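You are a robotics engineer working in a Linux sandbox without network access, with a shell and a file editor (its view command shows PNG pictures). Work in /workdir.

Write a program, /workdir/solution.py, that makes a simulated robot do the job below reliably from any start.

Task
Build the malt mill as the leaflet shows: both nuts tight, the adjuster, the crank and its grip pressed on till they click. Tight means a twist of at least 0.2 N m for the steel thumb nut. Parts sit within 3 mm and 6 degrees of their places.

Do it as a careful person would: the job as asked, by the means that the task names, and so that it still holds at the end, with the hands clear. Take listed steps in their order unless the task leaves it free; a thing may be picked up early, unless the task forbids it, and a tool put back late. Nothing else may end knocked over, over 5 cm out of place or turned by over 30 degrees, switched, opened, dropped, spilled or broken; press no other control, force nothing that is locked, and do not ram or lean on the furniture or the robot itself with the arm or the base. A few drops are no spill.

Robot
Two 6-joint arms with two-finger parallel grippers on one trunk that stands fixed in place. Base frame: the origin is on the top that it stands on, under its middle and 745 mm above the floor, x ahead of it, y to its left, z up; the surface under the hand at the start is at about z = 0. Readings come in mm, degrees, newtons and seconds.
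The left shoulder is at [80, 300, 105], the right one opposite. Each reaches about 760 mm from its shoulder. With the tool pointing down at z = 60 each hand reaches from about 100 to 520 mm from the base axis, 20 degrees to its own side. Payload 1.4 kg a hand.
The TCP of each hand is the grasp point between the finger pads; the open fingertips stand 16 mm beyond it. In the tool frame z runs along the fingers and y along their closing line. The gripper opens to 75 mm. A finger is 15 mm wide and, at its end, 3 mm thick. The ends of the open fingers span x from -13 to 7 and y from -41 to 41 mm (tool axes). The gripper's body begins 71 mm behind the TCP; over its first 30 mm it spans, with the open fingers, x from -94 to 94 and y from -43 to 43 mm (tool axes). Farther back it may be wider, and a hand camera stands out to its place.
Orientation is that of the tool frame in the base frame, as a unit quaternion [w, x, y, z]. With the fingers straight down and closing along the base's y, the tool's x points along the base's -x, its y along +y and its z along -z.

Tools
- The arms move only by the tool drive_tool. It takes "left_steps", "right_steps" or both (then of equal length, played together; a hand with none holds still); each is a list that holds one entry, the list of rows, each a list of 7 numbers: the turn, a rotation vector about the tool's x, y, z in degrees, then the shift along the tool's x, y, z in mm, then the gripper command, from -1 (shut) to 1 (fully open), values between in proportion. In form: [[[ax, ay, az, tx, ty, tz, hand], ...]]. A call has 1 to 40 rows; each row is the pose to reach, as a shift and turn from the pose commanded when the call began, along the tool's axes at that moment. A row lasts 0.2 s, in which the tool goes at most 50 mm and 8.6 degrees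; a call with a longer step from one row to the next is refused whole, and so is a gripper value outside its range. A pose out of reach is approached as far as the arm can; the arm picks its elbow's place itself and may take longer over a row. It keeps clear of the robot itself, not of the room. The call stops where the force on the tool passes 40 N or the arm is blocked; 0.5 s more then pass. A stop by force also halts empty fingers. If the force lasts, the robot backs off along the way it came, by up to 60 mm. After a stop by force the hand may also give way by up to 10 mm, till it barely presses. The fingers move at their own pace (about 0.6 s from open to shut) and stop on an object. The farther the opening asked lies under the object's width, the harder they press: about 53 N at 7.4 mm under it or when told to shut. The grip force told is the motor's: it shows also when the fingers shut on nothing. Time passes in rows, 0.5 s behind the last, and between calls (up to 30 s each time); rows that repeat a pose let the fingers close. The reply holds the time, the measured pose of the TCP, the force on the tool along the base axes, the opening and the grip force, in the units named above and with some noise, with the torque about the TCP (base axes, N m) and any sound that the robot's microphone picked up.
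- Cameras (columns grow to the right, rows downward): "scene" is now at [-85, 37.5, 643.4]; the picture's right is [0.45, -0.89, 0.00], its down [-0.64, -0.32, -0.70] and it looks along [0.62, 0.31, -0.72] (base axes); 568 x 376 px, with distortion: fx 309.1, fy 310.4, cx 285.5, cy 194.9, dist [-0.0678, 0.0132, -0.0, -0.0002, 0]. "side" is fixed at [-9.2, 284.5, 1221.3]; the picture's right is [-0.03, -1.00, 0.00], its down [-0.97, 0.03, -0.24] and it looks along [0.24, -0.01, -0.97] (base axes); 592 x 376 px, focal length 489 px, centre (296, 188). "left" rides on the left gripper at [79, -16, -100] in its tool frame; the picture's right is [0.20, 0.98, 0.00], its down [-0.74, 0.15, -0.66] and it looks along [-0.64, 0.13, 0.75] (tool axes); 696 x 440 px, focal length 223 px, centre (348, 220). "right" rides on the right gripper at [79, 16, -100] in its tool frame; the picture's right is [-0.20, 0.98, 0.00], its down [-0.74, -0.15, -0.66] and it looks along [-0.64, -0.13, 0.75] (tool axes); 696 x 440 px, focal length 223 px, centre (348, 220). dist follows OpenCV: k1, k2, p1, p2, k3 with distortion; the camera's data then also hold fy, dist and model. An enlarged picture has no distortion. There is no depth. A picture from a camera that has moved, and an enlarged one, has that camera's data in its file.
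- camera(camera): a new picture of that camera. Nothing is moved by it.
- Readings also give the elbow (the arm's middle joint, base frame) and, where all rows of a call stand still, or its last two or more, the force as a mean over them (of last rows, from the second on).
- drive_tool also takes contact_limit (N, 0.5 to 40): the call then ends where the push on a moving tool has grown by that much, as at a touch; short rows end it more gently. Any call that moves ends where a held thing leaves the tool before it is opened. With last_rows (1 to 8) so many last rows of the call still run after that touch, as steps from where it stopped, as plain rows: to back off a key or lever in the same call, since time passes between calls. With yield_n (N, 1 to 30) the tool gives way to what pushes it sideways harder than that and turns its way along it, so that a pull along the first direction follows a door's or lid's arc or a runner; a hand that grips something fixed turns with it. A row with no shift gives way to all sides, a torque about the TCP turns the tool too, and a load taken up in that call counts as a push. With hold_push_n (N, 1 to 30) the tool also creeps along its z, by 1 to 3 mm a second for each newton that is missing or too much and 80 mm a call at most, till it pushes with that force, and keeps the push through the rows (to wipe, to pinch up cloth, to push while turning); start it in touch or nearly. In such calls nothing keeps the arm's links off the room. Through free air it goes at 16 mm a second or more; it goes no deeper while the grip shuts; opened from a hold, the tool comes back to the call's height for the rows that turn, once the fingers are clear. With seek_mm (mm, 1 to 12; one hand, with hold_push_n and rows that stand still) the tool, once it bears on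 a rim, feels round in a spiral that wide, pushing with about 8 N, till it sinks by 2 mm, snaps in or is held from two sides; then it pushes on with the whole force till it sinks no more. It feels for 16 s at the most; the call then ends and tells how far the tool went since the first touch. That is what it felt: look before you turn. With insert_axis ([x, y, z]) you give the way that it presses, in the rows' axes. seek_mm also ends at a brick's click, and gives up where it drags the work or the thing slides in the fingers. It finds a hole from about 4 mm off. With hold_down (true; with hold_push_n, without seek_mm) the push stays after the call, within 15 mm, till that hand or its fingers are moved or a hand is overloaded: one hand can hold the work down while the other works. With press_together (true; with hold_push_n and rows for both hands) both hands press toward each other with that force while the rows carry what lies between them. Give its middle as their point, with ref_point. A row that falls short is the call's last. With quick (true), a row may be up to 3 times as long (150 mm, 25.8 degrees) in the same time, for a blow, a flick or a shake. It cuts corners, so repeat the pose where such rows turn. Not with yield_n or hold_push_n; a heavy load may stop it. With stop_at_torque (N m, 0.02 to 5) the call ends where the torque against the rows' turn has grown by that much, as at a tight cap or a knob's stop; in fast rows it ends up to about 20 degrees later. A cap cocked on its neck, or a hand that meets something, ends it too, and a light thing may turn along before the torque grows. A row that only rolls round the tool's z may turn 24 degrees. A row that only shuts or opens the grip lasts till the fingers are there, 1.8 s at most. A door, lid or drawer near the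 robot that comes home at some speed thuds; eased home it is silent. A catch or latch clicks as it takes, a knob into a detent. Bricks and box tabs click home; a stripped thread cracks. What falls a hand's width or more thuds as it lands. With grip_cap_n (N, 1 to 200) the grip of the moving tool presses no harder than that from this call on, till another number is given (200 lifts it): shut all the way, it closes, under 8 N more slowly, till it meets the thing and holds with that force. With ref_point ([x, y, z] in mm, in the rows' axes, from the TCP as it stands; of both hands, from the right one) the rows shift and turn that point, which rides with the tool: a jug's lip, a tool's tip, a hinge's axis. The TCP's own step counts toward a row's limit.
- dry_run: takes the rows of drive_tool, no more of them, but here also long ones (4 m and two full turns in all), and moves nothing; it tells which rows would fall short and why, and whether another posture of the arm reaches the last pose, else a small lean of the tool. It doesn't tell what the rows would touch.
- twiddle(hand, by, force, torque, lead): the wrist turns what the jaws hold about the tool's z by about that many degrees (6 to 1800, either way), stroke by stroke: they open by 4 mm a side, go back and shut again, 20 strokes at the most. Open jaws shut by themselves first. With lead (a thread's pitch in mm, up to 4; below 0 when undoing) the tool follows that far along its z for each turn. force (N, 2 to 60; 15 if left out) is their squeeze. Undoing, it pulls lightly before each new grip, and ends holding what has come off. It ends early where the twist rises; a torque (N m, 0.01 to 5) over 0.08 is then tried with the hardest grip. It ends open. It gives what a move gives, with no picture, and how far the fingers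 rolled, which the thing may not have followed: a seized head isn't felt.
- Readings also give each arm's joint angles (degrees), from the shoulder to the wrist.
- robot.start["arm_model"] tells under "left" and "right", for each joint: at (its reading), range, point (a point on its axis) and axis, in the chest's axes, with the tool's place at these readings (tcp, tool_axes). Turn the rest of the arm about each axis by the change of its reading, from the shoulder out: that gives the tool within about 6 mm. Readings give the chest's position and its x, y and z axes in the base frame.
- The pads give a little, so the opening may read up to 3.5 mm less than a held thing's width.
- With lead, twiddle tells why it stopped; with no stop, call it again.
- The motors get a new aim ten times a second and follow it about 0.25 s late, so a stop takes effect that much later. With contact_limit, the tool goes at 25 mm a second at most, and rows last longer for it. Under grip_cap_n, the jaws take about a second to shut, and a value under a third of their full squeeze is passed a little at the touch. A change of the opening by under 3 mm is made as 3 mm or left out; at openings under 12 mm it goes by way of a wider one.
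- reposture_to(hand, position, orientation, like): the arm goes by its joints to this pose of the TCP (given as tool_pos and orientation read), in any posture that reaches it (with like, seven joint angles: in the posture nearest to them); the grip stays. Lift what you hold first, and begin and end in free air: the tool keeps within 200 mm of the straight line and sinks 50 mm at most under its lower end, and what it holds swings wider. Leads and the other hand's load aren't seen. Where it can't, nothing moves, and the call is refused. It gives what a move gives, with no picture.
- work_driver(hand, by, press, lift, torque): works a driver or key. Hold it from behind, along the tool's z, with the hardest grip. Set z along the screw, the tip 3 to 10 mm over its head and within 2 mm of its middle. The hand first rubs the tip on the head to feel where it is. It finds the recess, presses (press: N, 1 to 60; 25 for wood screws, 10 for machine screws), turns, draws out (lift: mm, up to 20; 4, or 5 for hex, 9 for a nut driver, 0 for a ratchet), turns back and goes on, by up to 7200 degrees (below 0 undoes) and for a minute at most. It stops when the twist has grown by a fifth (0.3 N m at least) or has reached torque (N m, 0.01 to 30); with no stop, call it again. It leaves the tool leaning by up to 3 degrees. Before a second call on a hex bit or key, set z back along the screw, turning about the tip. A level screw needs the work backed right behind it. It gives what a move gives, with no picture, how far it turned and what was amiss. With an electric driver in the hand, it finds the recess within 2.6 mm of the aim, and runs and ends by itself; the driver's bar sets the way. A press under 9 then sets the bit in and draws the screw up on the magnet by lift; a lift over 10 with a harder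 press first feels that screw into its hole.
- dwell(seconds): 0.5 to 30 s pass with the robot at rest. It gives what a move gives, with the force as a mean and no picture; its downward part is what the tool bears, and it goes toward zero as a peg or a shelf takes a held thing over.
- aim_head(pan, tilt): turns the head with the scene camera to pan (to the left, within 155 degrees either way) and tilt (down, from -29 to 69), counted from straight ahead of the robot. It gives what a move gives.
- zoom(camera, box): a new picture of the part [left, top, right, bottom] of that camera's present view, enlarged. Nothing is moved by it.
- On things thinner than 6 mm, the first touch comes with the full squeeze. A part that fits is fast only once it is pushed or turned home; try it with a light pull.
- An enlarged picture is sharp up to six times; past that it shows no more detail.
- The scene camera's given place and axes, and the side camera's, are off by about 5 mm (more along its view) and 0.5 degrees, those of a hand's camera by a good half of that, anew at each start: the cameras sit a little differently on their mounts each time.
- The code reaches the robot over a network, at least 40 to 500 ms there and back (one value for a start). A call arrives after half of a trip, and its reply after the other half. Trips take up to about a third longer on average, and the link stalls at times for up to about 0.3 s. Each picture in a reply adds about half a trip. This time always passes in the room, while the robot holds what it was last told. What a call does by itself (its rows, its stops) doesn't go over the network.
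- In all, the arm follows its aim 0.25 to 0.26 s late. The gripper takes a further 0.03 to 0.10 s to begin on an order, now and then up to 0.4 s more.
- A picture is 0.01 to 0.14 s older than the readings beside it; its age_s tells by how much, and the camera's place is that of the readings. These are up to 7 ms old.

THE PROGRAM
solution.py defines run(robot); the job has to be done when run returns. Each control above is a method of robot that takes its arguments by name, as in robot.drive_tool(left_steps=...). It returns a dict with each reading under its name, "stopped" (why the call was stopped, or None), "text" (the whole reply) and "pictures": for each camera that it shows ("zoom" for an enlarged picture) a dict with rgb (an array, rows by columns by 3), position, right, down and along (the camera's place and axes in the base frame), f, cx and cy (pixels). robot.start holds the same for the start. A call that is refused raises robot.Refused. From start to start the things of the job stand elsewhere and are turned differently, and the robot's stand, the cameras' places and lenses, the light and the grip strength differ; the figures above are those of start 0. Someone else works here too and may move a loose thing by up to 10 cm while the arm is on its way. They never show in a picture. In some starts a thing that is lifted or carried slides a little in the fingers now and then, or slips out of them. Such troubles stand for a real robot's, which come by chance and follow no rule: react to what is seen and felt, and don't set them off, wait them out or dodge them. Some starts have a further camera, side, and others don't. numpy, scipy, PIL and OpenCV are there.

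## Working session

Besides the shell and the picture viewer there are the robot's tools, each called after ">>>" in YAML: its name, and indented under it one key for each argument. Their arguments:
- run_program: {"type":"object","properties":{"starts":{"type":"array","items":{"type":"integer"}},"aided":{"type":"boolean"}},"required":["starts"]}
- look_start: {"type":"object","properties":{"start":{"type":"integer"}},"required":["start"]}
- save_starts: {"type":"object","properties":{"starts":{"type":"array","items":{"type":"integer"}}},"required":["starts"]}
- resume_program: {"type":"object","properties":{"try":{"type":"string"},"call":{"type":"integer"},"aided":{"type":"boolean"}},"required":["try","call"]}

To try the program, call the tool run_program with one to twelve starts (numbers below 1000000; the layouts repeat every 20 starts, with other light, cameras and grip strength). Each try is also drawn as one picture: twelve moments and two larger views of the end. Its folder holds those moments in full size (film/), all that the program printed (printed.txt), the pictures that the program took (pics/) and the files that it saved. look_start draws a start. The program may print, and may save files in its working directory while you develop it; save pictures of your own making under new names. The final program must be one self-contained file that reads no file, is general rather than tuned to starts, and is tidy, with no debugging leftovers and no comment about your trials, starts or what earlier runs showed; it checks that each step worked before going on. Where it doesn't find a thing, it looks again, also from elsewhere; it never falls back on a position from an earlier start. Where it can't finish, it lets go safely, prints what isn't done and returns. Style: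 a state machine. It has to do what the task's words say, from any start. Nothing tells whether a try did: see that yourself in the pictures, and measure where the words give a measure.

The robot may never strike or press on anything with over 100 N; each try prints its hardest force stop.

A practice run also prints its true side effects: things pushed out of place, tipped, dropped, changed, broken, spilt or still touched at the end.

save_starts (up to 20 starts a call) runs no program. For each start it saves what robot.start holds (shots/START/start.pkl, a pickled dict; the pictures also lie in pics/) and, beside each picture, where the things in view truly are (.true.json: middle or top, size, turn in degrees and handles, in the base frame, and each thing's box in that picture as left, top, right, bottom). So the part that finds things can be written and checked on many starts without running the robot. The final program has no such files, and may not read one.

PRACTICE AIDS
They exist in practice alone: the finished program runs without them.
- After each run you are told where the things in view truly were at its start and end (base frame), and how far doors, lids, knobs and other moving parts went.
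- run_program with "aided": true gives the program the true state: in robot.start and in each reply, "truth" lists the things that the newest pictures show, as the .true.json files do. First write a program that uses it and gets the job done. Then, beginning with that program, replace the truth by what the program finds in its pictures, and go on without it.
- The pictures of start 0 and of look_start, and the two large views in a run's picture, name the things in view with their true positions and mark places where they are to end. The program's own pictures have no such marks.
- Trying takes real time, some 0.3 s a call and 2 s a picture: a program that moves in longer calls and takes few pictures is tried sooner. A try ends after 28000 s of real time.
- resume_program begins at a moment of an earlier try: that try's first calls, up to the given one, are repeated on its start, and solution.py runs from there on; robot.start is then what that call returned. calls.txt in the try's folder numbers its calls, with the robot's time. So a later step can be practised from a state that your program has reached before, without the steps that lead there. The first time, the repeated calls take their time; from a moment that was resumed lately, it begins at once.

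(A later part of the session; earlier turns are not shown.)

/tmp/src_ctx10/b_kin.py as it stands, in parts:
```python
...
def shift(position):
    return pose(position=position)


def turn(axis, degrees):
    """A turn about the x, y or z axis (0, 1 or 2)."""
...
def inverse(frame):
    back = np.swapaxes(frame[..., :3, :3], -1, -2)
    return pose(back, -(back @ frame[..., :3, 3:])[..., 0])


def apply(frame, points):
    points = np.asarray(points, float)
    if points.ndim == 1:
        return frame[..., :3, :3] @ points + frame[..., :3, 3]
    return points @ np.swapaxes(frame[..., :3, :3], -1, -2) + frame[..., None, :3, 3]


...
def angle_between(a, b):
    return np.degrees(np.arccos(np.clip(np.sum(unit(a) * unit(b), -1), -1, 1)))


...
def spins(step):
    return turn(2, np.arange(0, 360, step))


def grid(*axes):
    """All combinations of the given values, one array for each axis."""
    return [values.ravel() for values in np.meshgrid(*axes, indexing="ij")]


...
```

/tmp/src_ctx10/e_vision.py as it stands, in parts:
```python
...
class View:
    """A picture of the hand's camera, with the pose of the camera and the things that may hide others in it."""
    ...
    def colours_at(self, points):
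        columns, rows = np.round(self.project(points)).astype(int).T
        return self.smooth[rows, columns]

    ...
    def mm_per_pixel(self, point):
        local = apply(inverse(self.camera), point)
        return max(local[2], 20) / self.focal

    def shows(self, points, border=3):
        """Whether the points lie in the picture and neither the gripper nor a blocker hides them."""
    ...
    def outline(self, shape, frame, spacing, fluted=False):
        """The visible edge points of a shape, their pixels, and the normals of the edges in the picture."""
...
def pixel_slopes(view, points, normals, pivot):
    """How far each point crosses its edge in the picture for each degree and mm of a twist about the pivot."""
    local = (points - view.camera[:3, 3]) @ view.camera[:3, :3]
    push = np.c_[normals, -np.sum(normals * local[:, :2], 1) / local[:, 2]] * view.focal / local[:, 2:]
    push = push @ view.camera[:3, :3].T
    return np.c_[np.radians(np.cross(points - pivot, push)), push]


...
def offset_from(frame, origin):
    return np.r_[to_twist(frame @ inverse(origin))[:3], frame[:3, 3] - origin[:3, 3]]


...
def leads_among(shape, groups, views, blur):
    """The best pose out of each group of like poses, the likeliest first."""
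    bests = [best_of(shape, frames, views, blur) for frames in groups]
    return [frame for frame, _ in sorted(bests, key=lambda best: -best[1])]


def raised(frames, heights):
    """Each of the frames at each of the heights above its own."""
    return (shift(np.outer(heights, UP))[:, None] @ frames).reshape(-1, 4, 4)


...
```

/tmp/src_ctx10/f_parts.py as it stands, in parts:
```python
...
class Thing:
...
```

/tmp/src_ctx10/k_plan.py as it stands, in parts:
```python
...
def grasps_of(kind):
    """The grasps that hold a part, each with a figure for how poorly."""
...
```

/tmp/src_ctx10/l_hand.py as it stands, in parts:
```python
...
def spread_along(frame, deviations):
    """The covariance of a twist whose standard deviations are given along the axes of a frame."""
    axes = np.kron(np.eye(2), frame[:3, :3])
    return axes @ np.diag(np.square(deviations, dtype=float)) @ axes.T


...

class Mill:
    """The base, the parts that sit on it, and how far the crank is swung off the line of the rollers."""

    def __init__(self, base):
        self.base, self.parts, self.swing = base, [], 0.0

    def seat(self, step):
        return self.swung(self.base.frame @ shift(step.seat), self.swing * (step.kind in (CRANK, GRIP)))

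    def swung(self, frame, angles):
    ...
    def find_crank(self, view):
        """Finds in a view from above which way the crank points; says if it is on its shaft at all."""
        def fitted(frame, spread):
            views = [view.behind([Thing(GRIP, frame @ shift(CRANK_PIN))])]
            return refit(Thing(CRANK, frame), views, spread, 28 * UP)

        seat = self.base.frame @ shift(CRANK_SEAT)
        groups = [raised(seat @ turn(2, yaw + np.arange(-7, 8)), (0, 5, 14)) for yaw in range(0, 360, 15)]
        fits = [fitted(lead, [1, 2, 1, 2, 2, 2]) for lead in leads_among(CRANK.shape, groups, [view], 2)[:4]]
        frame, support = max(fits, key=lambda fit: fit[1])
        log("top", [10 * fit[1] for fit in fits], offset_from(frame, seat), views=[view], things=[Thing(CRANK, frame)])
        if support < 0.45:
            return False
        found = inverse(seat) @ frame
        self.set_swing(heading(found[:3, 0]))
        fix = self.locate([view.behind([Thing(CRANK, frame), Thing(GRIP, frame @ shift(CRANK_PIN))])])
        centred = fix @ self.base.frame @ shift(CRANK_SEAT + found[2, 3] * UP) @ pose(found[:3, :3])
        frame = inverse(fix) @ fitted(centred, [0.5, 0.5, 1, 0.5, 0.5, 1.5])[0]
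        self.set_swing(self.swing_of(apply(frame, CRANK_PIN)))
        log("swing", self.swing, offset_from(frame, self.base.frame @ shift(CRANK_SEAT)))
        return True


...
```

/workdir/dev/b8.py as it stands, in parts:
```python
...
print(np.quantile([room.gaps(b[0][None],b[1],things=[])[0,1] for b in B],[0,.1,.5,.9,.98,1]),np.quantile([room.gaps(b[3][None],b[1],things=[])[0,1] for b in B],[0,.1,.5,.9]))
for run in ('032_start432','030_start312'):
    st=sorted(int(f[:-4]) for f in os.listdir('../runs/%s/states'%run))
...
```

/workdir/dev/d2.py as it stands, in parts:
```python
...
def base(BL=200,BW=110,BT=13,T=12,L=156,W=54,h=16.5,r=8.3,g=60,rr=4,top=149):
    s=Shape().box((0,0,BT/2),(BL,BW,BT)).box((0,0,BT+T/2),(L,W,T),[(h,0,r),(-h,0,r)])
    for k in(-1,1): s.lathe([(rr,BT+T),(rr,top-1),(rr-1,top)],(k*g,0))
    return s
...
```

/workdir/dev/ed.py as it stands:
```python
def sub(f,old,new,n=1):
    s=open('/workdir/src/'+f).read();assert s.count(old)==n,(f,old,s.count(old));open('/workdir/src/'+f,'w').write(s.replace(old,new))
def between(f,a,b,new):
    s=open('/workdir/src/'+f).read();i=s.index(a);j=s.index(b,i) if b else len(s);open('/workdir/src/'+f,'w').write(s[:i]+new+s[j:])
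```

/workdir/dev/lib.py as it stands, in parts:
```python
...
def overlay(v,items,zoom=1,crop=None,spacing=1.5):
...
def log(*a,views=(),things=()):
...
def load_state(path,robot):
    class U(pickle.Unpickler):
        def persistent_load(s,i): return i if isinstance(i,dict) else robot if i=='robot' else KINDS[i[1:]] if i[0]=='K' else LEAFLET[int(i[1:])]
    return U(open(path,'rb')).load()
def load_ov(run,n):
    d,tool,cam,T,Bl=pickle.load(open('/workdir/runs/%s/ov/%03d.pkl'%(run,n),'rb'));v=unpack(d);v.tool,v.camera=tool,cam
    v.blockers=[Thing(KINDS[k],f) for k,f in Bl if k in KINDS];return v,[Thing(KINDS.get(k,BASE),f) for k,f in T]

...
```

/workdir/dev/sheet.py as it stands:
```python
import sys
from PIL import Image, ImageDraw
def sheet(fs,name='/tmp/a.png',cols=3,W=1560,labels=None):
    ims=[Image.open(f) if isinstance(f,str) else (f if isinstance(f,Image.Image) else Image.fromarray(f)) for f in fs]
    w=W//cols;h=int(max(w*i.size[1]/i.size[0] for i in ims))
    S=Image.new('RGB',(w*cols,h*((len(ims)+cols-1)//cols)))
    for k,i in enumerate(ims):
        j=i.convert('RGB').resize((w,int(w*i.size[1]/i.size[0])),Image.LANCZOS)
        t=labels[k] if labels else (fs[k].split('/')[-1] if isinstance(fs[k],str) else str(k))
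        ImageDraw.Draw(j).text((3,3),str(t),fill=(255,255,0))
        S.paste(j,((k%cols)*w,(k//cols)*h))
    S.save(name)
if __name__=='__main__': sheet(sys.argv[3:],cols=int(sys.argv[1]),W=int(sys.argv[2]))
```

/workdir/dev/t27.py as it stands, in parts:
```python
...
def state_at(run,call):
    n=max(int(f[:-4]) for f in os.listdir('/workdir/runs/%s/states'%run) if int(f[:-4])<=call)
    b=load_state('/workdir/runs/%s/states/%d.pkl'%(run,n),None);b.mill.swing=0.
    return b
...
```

```bash
cd /workdir/dev; cat > u1.py <<'E'
from lib import *
def doubt(kind,g):
    v=View(dict(rgb=np.zeros((440,696,3),'u1'),f=FOCAL,cx=348,cy=220),None,g.width);v.tool=g.frame;v.camera=g.frame@CAMERA_MOUNT
    pts,_,n=v.outline(kind.shape,np.eye(4),2.5)
    pad=apply(g.frame,PAD_POINTS[1]);S=pixel_slopes(v,pts,n,pad)*v.mm_per_pixel(pad)/.3/np.sqrt(max(len(pts)/12,1))
    C=np.linalg.inv(S.T@S+np.linalg.inv(spread_along(g.frame,[2,5,2,3,1,3])))
    J=np.c_[np.radians(np.cross(np.eye(3),-pad)).T,np.eye(3)][:2]
    return np.sqrt(np.trace(J@C@J.T)),len(pts)
for k in (SHORT_ROLLER,LONG_ROLLER,BUSH,RING,TUBE,GRIP,NUT):
    t=time.time();G=grasps_of(k);D={}
    for g in G:
        tilt=round(angle_between(-g.frame[:3,2],UP)*np.sign(g.frame[2,0]+1e-6))
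        if abs(tilt)<=80 and tilt%20==0: D.setdefault((g.width,int(g.frame[2,3]//25*25)),{}).setdefault(tilt,[]).append(doubt(k,g)[0])
    print(k.name,len(G),'%.1f s'%(time.time()-t))
    for key in sorted(D): print('  ',key,' '.join('%d:%.1f-%.1f'%(a,min(v),max(v)) for a,v in sorted(D[key].items())))
E
python u1.py
```

```text
short roller 1589 3.0 s
   (10, 100) -80:0.8-1.2 -60:0.4-1.1 -40:0.4-0.5 -20:0.6-0.6 0:0.6-0.6 20:0.5-0.6 40:1.1-3.0 60:1.9-6.0 80:2.8-7.1
   (10, 125) -60:1.1-1.2 -40:0.5-0.5 -20:0.7-0.7 0:0.6-0.7 20:0.6-0.7 40:1.5-2.4 60:1.9-6.3 80:3.5-5.5
   (32, 0) -80:0.8-1.0 -60:0.9-1.3 60:0.4-0.5 80:0.4-0.4
   (32, 25) -80:0.7-0.9 -60:0.8-1.1 -40:0.6-0.6 20:0.4-0.5 40:0.4-0.5 60:0.4-0.5 80:0.5-0.6
   (32, 50) -80:0.6-0.8 -60:0.6-0.9 -40:0.4-0.6 -20:0.5-0.5 0:0.5-0.6 20:0.5-0.6 40:0.5-0.7 60:0.5-0.6 80:0.6-0.7
   (32, 75) -80:0.6-0.7 -60:0.5-0.6 -40:0.4-0.5 -20:0.5-0.6 0:0.5-0.6 20:0.5-0.6 40:0.6-0.8 60:0.6-0.7 80:0.6-0.7
long roller 1595 3.1 s
   (10, 100) -80:0.9-1.5 -60:0.4-1.1 -40:0.4-0.5 -20:0.6-0.6 0:0.5-0.6 20:0.5-0.6 40:1.1-2.7 60:1.8-3.5 80:2.1-5.6
   (10, 125) -80:1.1-1.3 -60:1.2-1.4 -40:0.5-0.5 -20:0.6-0.7 0:0.6-0.7 20:0.5-0.7 40:1.4-2.3 60:2.0-7.2 80:3.6-6.5
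   (32, 0) -80:0.8-1.0 -60:0.9-1.3 60:0.4-0.5 80:0.4-0.4
   (32, 25) -80:0.7-1.0 -60:0.8-1.1 20:0.4-0.5 40:0.4-0.4 60:0.4-0.6 80:0.5-0.6
   (32, 50) -80:0.6-0.8 -60:0.7-1.0 -40:0.4-0.5 20:0.4-0.5 40:0.4-0.5 60:0.5-0.5 80:0.6-0.7
   (32, 75) -80:0.6-0.7 -60:0.5-0.6 -40:0.4-0.5 -20:0.5-0.6 0:0.5-0.6 20:0.5-0.6 40:0.5-0.7 60:0.5-0.6 80:0.6-0.7
bush 587 0.8 s
   (22, 0) -80:1.0-1.2 -60:1.3-1.6 -40:1.3-1.4 -20:1.2-1.2 0:0.9-1.0 20:0.7-0.7 40:0.5-0.6 60:0.7-0.8 80:0.9-1.1
   (22, 25) -20:1.2-1.2 0:1.0-1.0 20:0.7-0.7
ring 576 0.7 s
   (23, -25) -80:1.4-1.4 -60:1.9-1.9
   (23, 0) -80:1.4-1.6 -60:1.9-2.2 -40:1.9-2.0 -20:1.4-1.4 0:0.9-0.9 20:0.4-0.5 40:0.3-0.3 60:0.5-0.7 80:1.0-1.2
tube 1476 2.0 s
   (20, -25) -80:2.1-2.1 -60:2.8-2.8
   (20, 0) -80:1.1-1.5 -60:1.6-3.0 -40:1.5-2.7 20:0.4-0.5 40:0.4-0.7 60:0.4-0.5 80:0.4-0.6
   (20, 25) -80:0.9-1.2 -60:1.3-1.7 -40:0.9-1.5 -20:0.4-1.3 0:0.4-1.0 20:0.5-0.6 40:0.6-2.5 60:0.5-0.7 80:0.6-0.7
   (20, 50) -80:0.9-1.4 -60:1.3-1.6 -40:0.5-0.8 -20:0.5-0.6 0:0.5-0.6 20:0.5-0.7 40:1.1-4.5 60:0.7-1.0 80:0.8-0.9
   (20, 75) -80:1.2-1.5 -60:0.7-1.2 -40:0.5-0.6 -20:0.6-0.7 0:0.6-0.7 20:0.6-0.6 40:0.9-4.9 60:1.0-1.4 80:0.8-1.2
   (20, 100) -40:0.6-0.6 -20:0.7-0.7 0:0.7-0.7 20:0.6-0.6 40:1.3-1.3
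grip 1296 1.5 s
   (23, 0) -80:0.8-1.0 -60:0.7-1.2 -40:0.5-0.7 -20:0.5-0.5 0:0.5-0.5 20:0.4-0.5 40:0.6-1.0 60:0.4-0.5 80:0.5-0.7
   (23, 25) -80:0.7-0.8 -60:0.7-1.1 -40:0.5-0.5 -20:0.5-0.6 0:0.5-0.6 20:0.5-0.6 40:0.6-1.7 60:0.5-0.7 80:0.6-0.7
   (23, 50) -80:0.7-0.7 -60:0.6-0.7 -40:0.5-0.6 -20:0.6-0.7 0:0.5-0.6 20:0.5-0.6 40:1.1-1.8 60:0.7-0.7 80:0.6-0.8
nut 720 0.8 s
   (23.6, 0) -80:1.0-1.2 -60:1.3-1.5 -40:1.3-1.4 -20:1.1-1.2 0:1.0-1.0 20:0.5-0.6 40:0.4-0.5 60:0.6-0.8 80:1.0-1.1
   (23.6, 25) -20:1.2-1.2 0:1.0-1.0 20:0.6-0.6
```

```bash
cd /workdir; grep -H -E "^(top|swing) " runs/032_*/log.txt | cut -c15-140
```

```text
425/log.txt:top [4.6 4.3 4.8 3.9] [ 0.3 0.5 15.3 0.6 0.8 1.1] #330 @1177
425/log.txt:swing 15.04 [ 0.3 0.5 15.8 1.  0.4 1. ] @1177
425/log.txt:top [5.5 1.8 1.1 1.8] [-0.5 -2.2 -1.2 0.8 -0.9 3.6] #338 @1194
425/log.txt:swing -0.50 [-0.8 -2.3 -1.  0.3 -0.4 5. ] @1194
425/log.txt:top [6.7 2.7 0.8 1.3] [-1.1 -0.4 -0.6 0.7 -1.1 2. ] #353 @1228
425/log.txt:swing -0.59 [-1.3 -0.4 -0.5 0.3 -0.1 3. ] @1228
425/log.txt:top [6.4 4.6 4.3 1.8] [-0.4 1. -0.4 0.9 -1.8 -1.6] #362 @1259
425/log.txt:swing -0.97 [-0.6 1.2 -0.3 0.5 -1.2 -0.6] @1259
425/log.txt:top [6.2 1.7 1.6 1.9] [-0.2 1.1 -0.4 0.4 -1.4 -2.5] #368 @1272
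425/log.txt:swing -1.20 [-0.3 1.2 -0.4 0.7 -1.3 -1.8] @1272
425/log.txt:top [3.6 1.2 1.5 3. ] [-0.2 1.2 -0.2 -0.7 -1.5 0.9] #386 @1331
425/log.txt:top [6. 4.3 4.2 3.8] [-1.2 -0.2 -0.7 -0.4 0.1 2.2] #387 @1333
425/log.txt:swing -0.42 [-1.4 -0.1 -0.6 -0.3 0.5 2.7] @1333
428/log.txt:top [7.6 1. 1.4 1.4] [-0.2 -3.6 5.1 2.  2. -5.4] #326 @1247
428/log.txt:swing 4.87 [ 0.1 -3.3 4.3 0.7 2.1 0.5] @1247
428/log.txt:top [5. 3.5 1.8 2.7] [-1. -6.9 3.2 3.6 -3.2 5.9] #334 @1266
428/log.txt:swing 3.37 [-1. -7.2 1.5 0.7 -0.7 5.9] @1266
428/log.txt:top [3.6 1.3 1.7 1.6] [-1.1 -2.4 0.  1. -0.9 9.7] #367 @1361
428/log.txt:top [5.6 2.9 3.9 2.1] [-1.3 -0.5 -1.1 -0.6 -0.2 10.1] #368 @1363
428/log.txt:swing -0.30 [-1.5 -0.6 -1.1 -1.  0.4 9.9] @1363
434/log.txt:top [5.9 1.3 1.3 3.8] [-1.9 -2.1 -0.3 1.1 -0.2 0.6] #315 @1106
434/log.txt:swing 1.23 [-1.7 -2.1 0.8 0.3 0.8 2.9] @1106
434/log.txt:top [5.4 1.6 1.3 2.1] [ 0.6 -1.5 -0.1 0.  0.1 1. ] #323 @1122
434/log.txt:swing -0.01 [ 0.7 -1.5 -0.4 0.2 0.3 1.7] @1122
434/log.txt:top [6.8 0.8 1.6 1.3] [-0.  0.6 1.2 1.1 1.9 0.4] #344 @1170
434/log.txt:swing 0.74 [0. 0.7 1.3 0.6 1.5 0.1] @1170
435/log.txt:top [6.9 3.9 3.8 3.2] [-2.4 -0.1 -0.4 0.6 -1.1 -0.2] #289 @1002
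435/log.txt:swing -0.37 [-2.8 -0.3 -0.3 0.3 -0.6 -0.3] @1002
435/log.txt:top [6.6 4.9 1.8 1.6] [ 1.1 -0.  0.3 0.9 0.9 -2.6] #297 @1020
435/log.txt:swing -0.39 [ 1.5 -0.  0.1 0.9 0.3 -3.8] @1020
435/log.txt:top [6.5 4.4 4.8 2.5] [-0.2 0.6 1.4 1.1 1.3 0.6] #325 @1095
435/log.txt:swing 0.99 [-0.  0.5 1.5 0.6 1.7 -0.8] @1095
435/log.txt:top [3.3 4.1 0.9 1. ] [-0.2 -0.1 -9.4 -0.3 1.6 -0.6] #334 @1116
435/log.txt:top [4.4 1.8 2.2 1.8] [ 0.1 -2.  0.  1. -0.8 -0. ] #335 @1118
435/log.txt:top [5. 3.3 2.8 3.8] [ -0.6 -0.4 -88.6  1.1 -0.3  3.8] #361 @1315
435/log.txt:swing -88.84 [ -0.7 -0.6 -88.8  0.8 -0.4  4. ] @1315
435/log.txt:top [6.6 7.1 3.4 4. ] [ -2.5 -2.3 141.5  2.4  1.3 -5.8] #377 @1437
435/log.txt:swing 141.33 [ -1.8 -2.1 141.5  0.6  0.6  0.4] @1437
435/log.txt:top [4.2 2. 3.5 1.9] [ 2.  2.1 148.3 -0.2  0.7 -0.1] #387 @1501
435/log.txt:top [7.2 3.1 1.6 4.4] [ -0.2 -0.4 148.8 -0.9 -1.4  0.9] #388 @1503
435/log.txt:swing 148.53 [ -0.  -0.2 148.6 -0.9 -1.2 -0.1] @1503
435/log.txt:top [0.7 0.9 0.9 1. ] [ 1.1 0.5 35.1 0.6 0.2 7.9] #410 @1669
435/log.txt:top [3. 2.7 2.6 0.8] [ 3.4 -1.3 122.1 -6.1  1.3 12.8] #411 @1671
435/log.txt:top [5.1 2.4 1.7 1.1] [ -2.  -3.6 123.8 -1.2  4.7 -3.5] #413 @1677
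435/log.txt:swing 121.62 [ -2.  -4.4 122.  0.5  1.  -5.4] @1677
435/log.txt:top [3.1 2.1 1.5 0.6] [ -3.4 -3.1 124.5  0.6  2.  -5.5] #435 @1847
435/log.txt:top [4.1 2.1 2.5 2.6] [ -2.2  2.4 125.1 -2.8 -0.1 -0.6] #436 @1849
435/log.txt:top [4.1 1.7 1.5 1.7] [ -3.4 -2.7 126.1 -0.7  2.1 -4. ] #438 @1855
435/log.txt:top [4.1 2.4 1.6 2.2] [ -1.8  0.6 125.1 -3.  -1.1  1.2] #439 @1857
435/log.txt:top [4.4 1. 2.1 1.1] [-10.5 -3.1 124.7  1.9 -0.1 -0.9] #441 @1863
435/log.txt:top [4.1 3.3 2.7 3.2] [ -5.7 -0.8 124.5 -1.4 -1.4 -0.9] #442 @1865
436/log.txt:top [7.7 4.9 4.9 1.6] [ 1. -2.8 0.7 2.6 2.3 3.3] #315 @1124
436/log.txt:swing 0.20 [ 0.7 -3.1 0.7 2.5 -0.  4.5] @1124
436/log.txt:top [6.6 1.7 1.8 1.3] [-0. -0.2 0.  1.1 0.8 2.5] #323 @1142
436/log.txt:swing -0.38 [ 0.1 -0.2 0.  0.8 1.1 1.5] @1142
436/log.txt:top [6.5 0.9 1. 1.3] [-0.5 -0.8 -0.7 0.2 1.2 1.6] #344 @1194
436/log.txt:swing -0.41 [-0.9 -1.1 -0.5 0.5 0.9 -0.1] @1194
437/log.txt:top [6.6 1.7 1.2 1.1] [-3.8 0.7 0.7 1.5 -1.3 1.9] #322 @1133
437/log.txt:swing 0.21 [-4.3 0.7 0.7 0.6 -0.7 1.7] @1133
437/log.txt:top [6.9 1.8 3.1 3.8] [ 0.5 0.5 1.1 0.2 0.2 -1.7] #330 @1150
437/log.txt:swing 0.20 [ 0.5 0.4 1.  1.2 0. -2. ] @1150
437/log.txt:top [7. 1.9 1.5 1.9] [-0.  0.5 -0.6 1.5 0.5 0.5] #351 @1196
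437/log.txt:swing -0.65 [ 0.1 0.5 -0.3 0.3 0.9 -1. ] @1196
```

```bash
cd /workdir/runs; python /workdir/dev/sheet.py 3 1650 032_start435/ov/{334,335,325}.jpg 032_start425/ov/{386,330}.jpg 032_start428/ov/367.jpg; sed -n '/#330/,/#337/p' 032_start435/log.txt | cut -c1-150
```

```text
sight grip 0.70 0.70 [-1.1 0.2 0.  0.3 3. -0.6] #330 @1100
sight grip 0.69 0.69 [-1.  0.2 0. -0.1 3.4 -0.7] #331 @1104
sight grip 0.66 0.66 [-0.9 0.2 0.1 0.3 3.1 -0.7] #332 @1107
miss 0.59 [-0.1 -0.3 -0.1] 32.50 @1107
shut 21.10 54.40 [-0.1 -0.1 -0.4] @1108
STATE SEAT t=2105 cpu=3 @1108
held 0.68/0.68/0.36 [ 0.  0.2 -0.1 0.4 0.2 0. ] 21.10 #333 @1109
straighten 0.97 20 [ 0.4 3.6 -0.7] [-0.1 -0.1 -0.4] [ 0.1 0.1 -0.7] @1109
straighten 0.42 20 [ 0.4 3.6 -0.7] [-0.6 -1.1 -0.2] [-1.7 1.3 0. ] @1110
straighten -0.08 20 [ 0.4 3.6 -0.7] [-0.3 -0.9 -0.2] [ 0. -0.6 0.5] @1111
STATE CHECK t=2113 cpu=0 @1114
top [3.3 4.1 0.9 1. ] [-0.2 -0.1 -9.4 -0.3 1.6 -0.6] #334 @1116
top [4.4 1.8 2.2 1.8] [ 0.1 -2.  0.  1. -0.8 -0. ] #335 @1118
STATE SURVEY t=2120 cpu=0 @1118
found [('grip', np.float64(0.47), [308.0, 410.0, 39.0])] @1129
study grip grip 0.32 [-6.2 9.5 -5.5 10. -4.3 7.7] #336 #337 @1134
```

View /tmp/a.png

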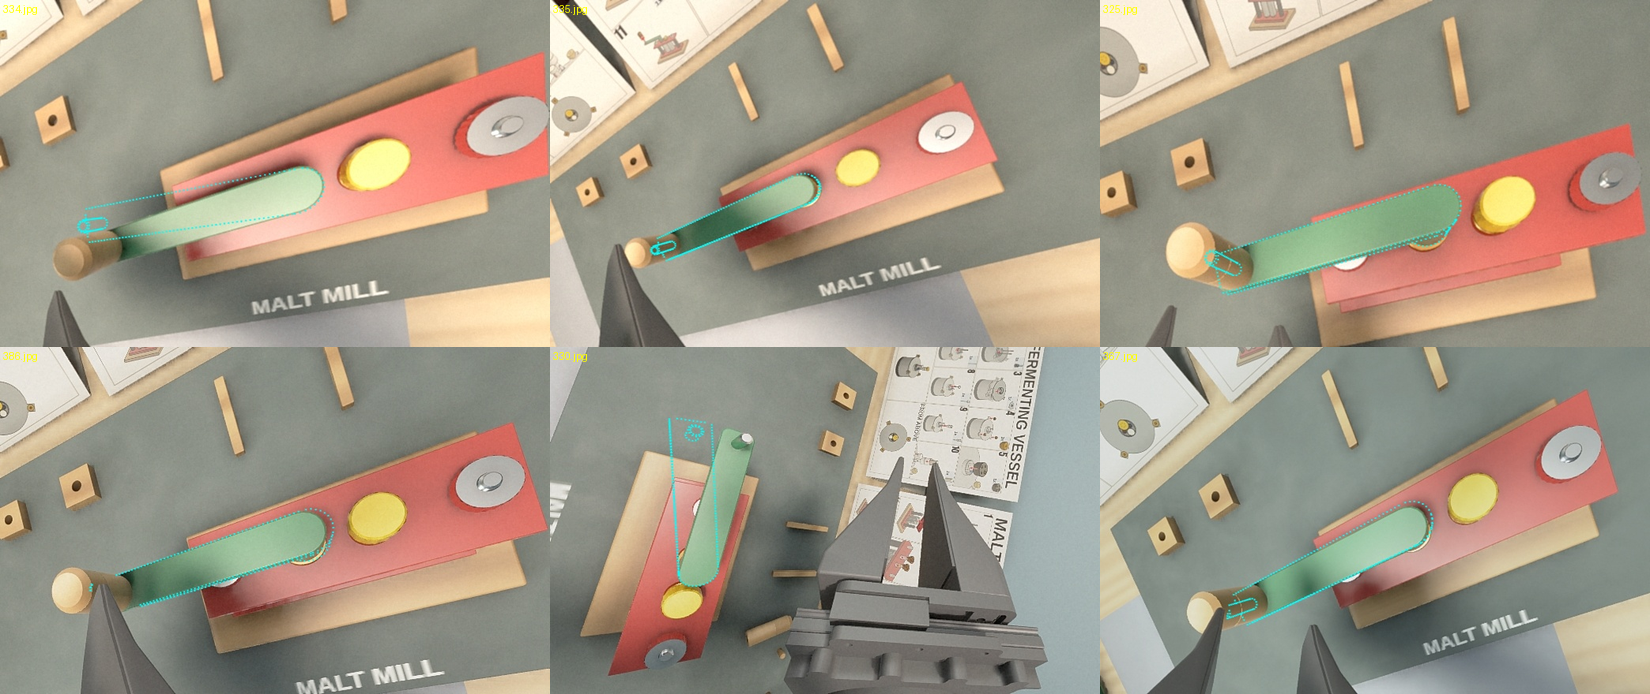

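```bash
cd /workdir/dev; cat > /tmp/e.py <<'E'
from ed import *
between('l_hand.py','''        seat = self.base.frame @ shift(CRANK_SEAT)
        groups =''','''        found = inverse(seat) @ frame''','''        seat = self.base.frame @ shift(CRANK_SEAT)
        frames = raised(seat @ spins(1.5), (0, 6))
        lead = frames[greenness(view, frames).argmax()]
        leads = [lead] + leads_among(CRANK.shape, [raised(lead @ turn(2, np.arange(-3, 3.1, 0.5)), (-6, 0, 6))], [view], 1.5)
        frame, support = max((fitted(lead, [1, 2, 1, 2, 2, 2]) for lead in leads), key=lambda fit: fit[1])
        log("top", support, greenness(view, frame[None])[0], offset_from(frame, seat), views=[view], things=[Thing(CRANK, frame)])
        if support < 0.3 or greenness(view, frame[None])[0] < 0.5:
            return False
''')
sub('l_hand.py','''class Mill:
''','''def greenness(view, frames):
    """For each pose of the crank, from 0 to 1, how much greener than its surroundings the top of its arm is there."""
    points = apply(frames, np.stack(grid(np.arange(10, 86, 5), (-15, -8, -4, 0, 4, 8, 15), [32]), 1))
    seen, tints = view.shows(points.reshape(-1, 3)).reshape(points.shape[:2]), np.full(points.shape[:2], np.nan)
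    red, green, _ = view.colours_at(points[seen]).T + 4
    tints[seen] = np.log(green / red)
    tints = tints.reshape(len(frames), -1, 7)
    inside, beside = tints[..., 1:-1], np.nan_to_num(tints[..., [0, -1]], nan=-1).max(-1, keepdims=True)
    return np.nan_to_num(np.clip((inside - np.maximum(beside, 0)) / 0.1, 0, 1), nan=0.3).mean((1, 2))


class Mill:
''')
E
PYTHONPATH=. python /tmp/e.py; cat > t26.py <<'E'
from lib import *
import lib
def state_at(run,call):
    n=max(int(f[:-4]) for f in os.listdir('/workdir/runs/%s/states'%run) if int(f[:-4])<=call)
    b=load_state('/workdir/runs/%s/states/%d.pkl'%(run,n),None);b.mill.swing=0.
    for p in b.mill.parts:
        if p.kind is CRANK: p.frame=b.mill.base.frame@shift(CRANK_SEAT)
    return b
ims=[];out=[]
def lg(*a,views=(),things=()):
    if a[0]!='mill': out.extend(np.round(x,2) if not isinstance(x,str) else x for x in a[:(2 if a[0]=='swing' else 9)])
    if a[0]=='top': ims.append(overlay(views[0],things,2,1.6))
lib.log=lg
L=[('030_start'+r,n,c) for r,n,c in [('304',372,1184),('304',424,1404),('307',372,1248),('308',339,1283),('308',355,1660),('308',380,2070),('307',155,528)]]
for f in sorted(glob.glob('../runs/%s/log.txt'%sys.argv[1])):
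    L+=[(f.split('/')[2],int(m[1]),int(m[2])) for m in re.finditer(r'^top .*#(\d+) @(\d+)',open(f).read(),re.M)]
for run,n,call in L:
    b=state_at(run,call);v,_=load_ov(run,n);out.clear()
    try: r=b.mill.find_crank(v)
    except Trouble as e: r=e
    cv2.putText(ims[-1],'%s %d'%(run[-3:],n),(5,ims[-1].shape[0]//8),0,ims[-1].shape[0]/260,(255,255,0),2)
    print(run[-3:],n,r,*out)
sheet(ims,cols=8,W=2000)
E
python t26.py '032*'
```

```text
304 372 True top 0.67 0.84 [ 0.44  2.51 -2.91 -1.66  1.08  2.24] swing -2.65
304 424 True top 0.69 0.98 [-0.21 -0.08  5.1  -1.79  3.44  2.54] swing 5.62
307 372 True top 0.64 0.86 [ 0.53  0.31 11.59 -1.05  1.28 -1.51] swing 10.65
308 339 True top 0.77 1.0 [-3.25  0.16  1.25  0.57  1.01  3.17] swing 0.48
308 355 True top 0.62 0.59 [ 0.01  1.66 38.44  0.48  0.3   2.52] swing 37.36
308 380 True top 0.53 0.7 [ 0.67 -1.41 30.31  0.35 -0.81  4.23] swing 31.43
307 155 False top 0.49 0.33 [  -1.43    1.42 -178.05    2.57    1.75   -3.32]
425 330 True top 0.73 1.0 [-1.49 -4.32  0.56  2.43  1.14  4.33] swing 0.11
425 338 True top 0.55 1.0 [-0.19 -1.68 -0.85  0.62 -0.72  3.83] swing -0.47
425 353 True top 0.69 0.97 [-0.8  -0.53 -0.5   0.18 -0.08  2.03] swing -0.59
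425 362 True top 0.65 1.0 [ 0.23  0.9  -0.33  0.47 -1.72 -1.99] swing -0.82
425 368 True top 0.63 1.0 [ 0.08  1.01 -0.32  0.03 -1.28 -2.69] swing -1.18
425 386 True top 0.37 1.0 [ 0.93  0.85 -0.24 -0.19 -0.96 -2.29] swing -0.33
425 387 True top 0.6 1.0 [-1.22 -0.2  -0.69 -0.38  0.12  2.22] swing -0.42
428 326 True top 0.77 1.0 [ 0.14 -3.39  5.18  1.98  2.1  -6.61] swing 4.69
428 334 True top 0.61 1.0 [0.15 0.47 4.06 1.26 1.48 0.71] swing 3.38
428 367 True top 0.45 1.0 [ 0.18  2.24 -0.53 -1.01  0.4  -5.52] swing -0.61
428 368 True top 0.58 1.0 [ 2.91 -0.19 -1.21 -0.75 -0.4  -1.53] swing -0.39
434 315 True top 0.75 1.0 [-0.67 -2.29  0.4   1.3   0.85  3.34] swing 1.31
434 323 True top 0.54 1.0 [ 0.57 -1.47 -0.15  0.    0.06  0.99] swing -0.01
434 344 True top 0.68 1.0 [-0.    0.64  1.21  1.08  1.93  0.44] swing 0.74
435 289 True top 0.7 1.0 [-2.54 -0.17 -0.4   0.49 -0.93  0.6 ] swing -0.37
435 297 True top 0.68 1.0 [ 1.39  0.04  0.36  1.09  0.8  -3.52] swing -0.39
435 325 True top 0.65 1.0 [-0.12  0.63  1.41  1.28  1.13 -0.46] swing 0.97
435 334 True top 0.33 0.87 [-2.31 -0.3   0.01 -0.03 -3.17  1.65] swing 0.04
435 335 True top 0.45 1.0 [ 0.65 -0.9   0.12  0.81 -0.41 -3.34] swing 0.11
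435 361 True top 0.5 1.0 [ -0.64  -0.43 -88.56   0.13  -0.25   4.06] swing -88.83
435 377 True top 0.67 0.93 [ -0.62  -0.42 140.68   1.41   0.62   1.37] swing 141.14
435 387 True top 0.41 1.0 [ -4.61   1.44 147.38   3.07   0.41   5.86] swing 147.89
435 388 True top 0.73 1.0 [ -0.02  -0.14 147.3    1.33  -1.46   0.16] swing 148.54
435 410 the mill is not where it was top 0.49 0.57 [ -5.91  -4.74 144.75   6.46   5.46  -4.06]
435 411 True top 0.32 1.0 [  3.56  -1.07 122.15  -5.71   1.97  12.32] swing 122.62
435 413 True top 0.5 0.86 [ -1.79  -3.1  122.19  -4.17   2.69  -3.89] swing 121.28
435 435 True top 0.32 0.82 [ -2.    -1.94 125.06  -0.21   2.43  -8.25] swing 125.18
435 436 True top 0.41 1.0 [ -2.06   2.38 125.08  -2.79  -0.05  -0.59] swing 124.75
435 438 True top 0.6 0.97 [ -3.43  -2.67 125.95  -1.81   0.5   -7.  ] swing 125.38
435 439 True top 0.43 1.0 [ -8.78  -1.21 124.72   0.7   -3.01  -2.83] swing 124.93
435 441 True top 0.45 1.0 [ -9.88  -1.94 125.07   2.87  -0.26  -2.72] swing 122.91
435 442 True top 0.41 1.0 [ -3.37   1.81 124.71  -3.18  -1.71  -0.31] swing 124.87
436 315 True top 0.78 1.0 [ 0.18 -2.97  0.65  2.52  2.75  4.98] swing 0.19
436 323 True top 0.66 1.0 [ 0.26 -0.01  0.12  1.2   0.76  1.42] swing -0.39
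436 344 True top 0.67 1.0 [-0.33 -0.4  -0.69 -0.    1.04 -0.02] swing -0.65
437 322 True top 0.66 1.0 [-3.86  0.73  0.74  1.48 -1.27  1.99] swing 0.22
437 330 True top 0.71 1.0 [ 0.64  0.54  1.14  0.34  0.2  -2.29] swing 0.2
437 351 True top 0.7 1.0 [-0.09  0.48 -0.58  1.5   0.5   0.66] swing -0.65
```

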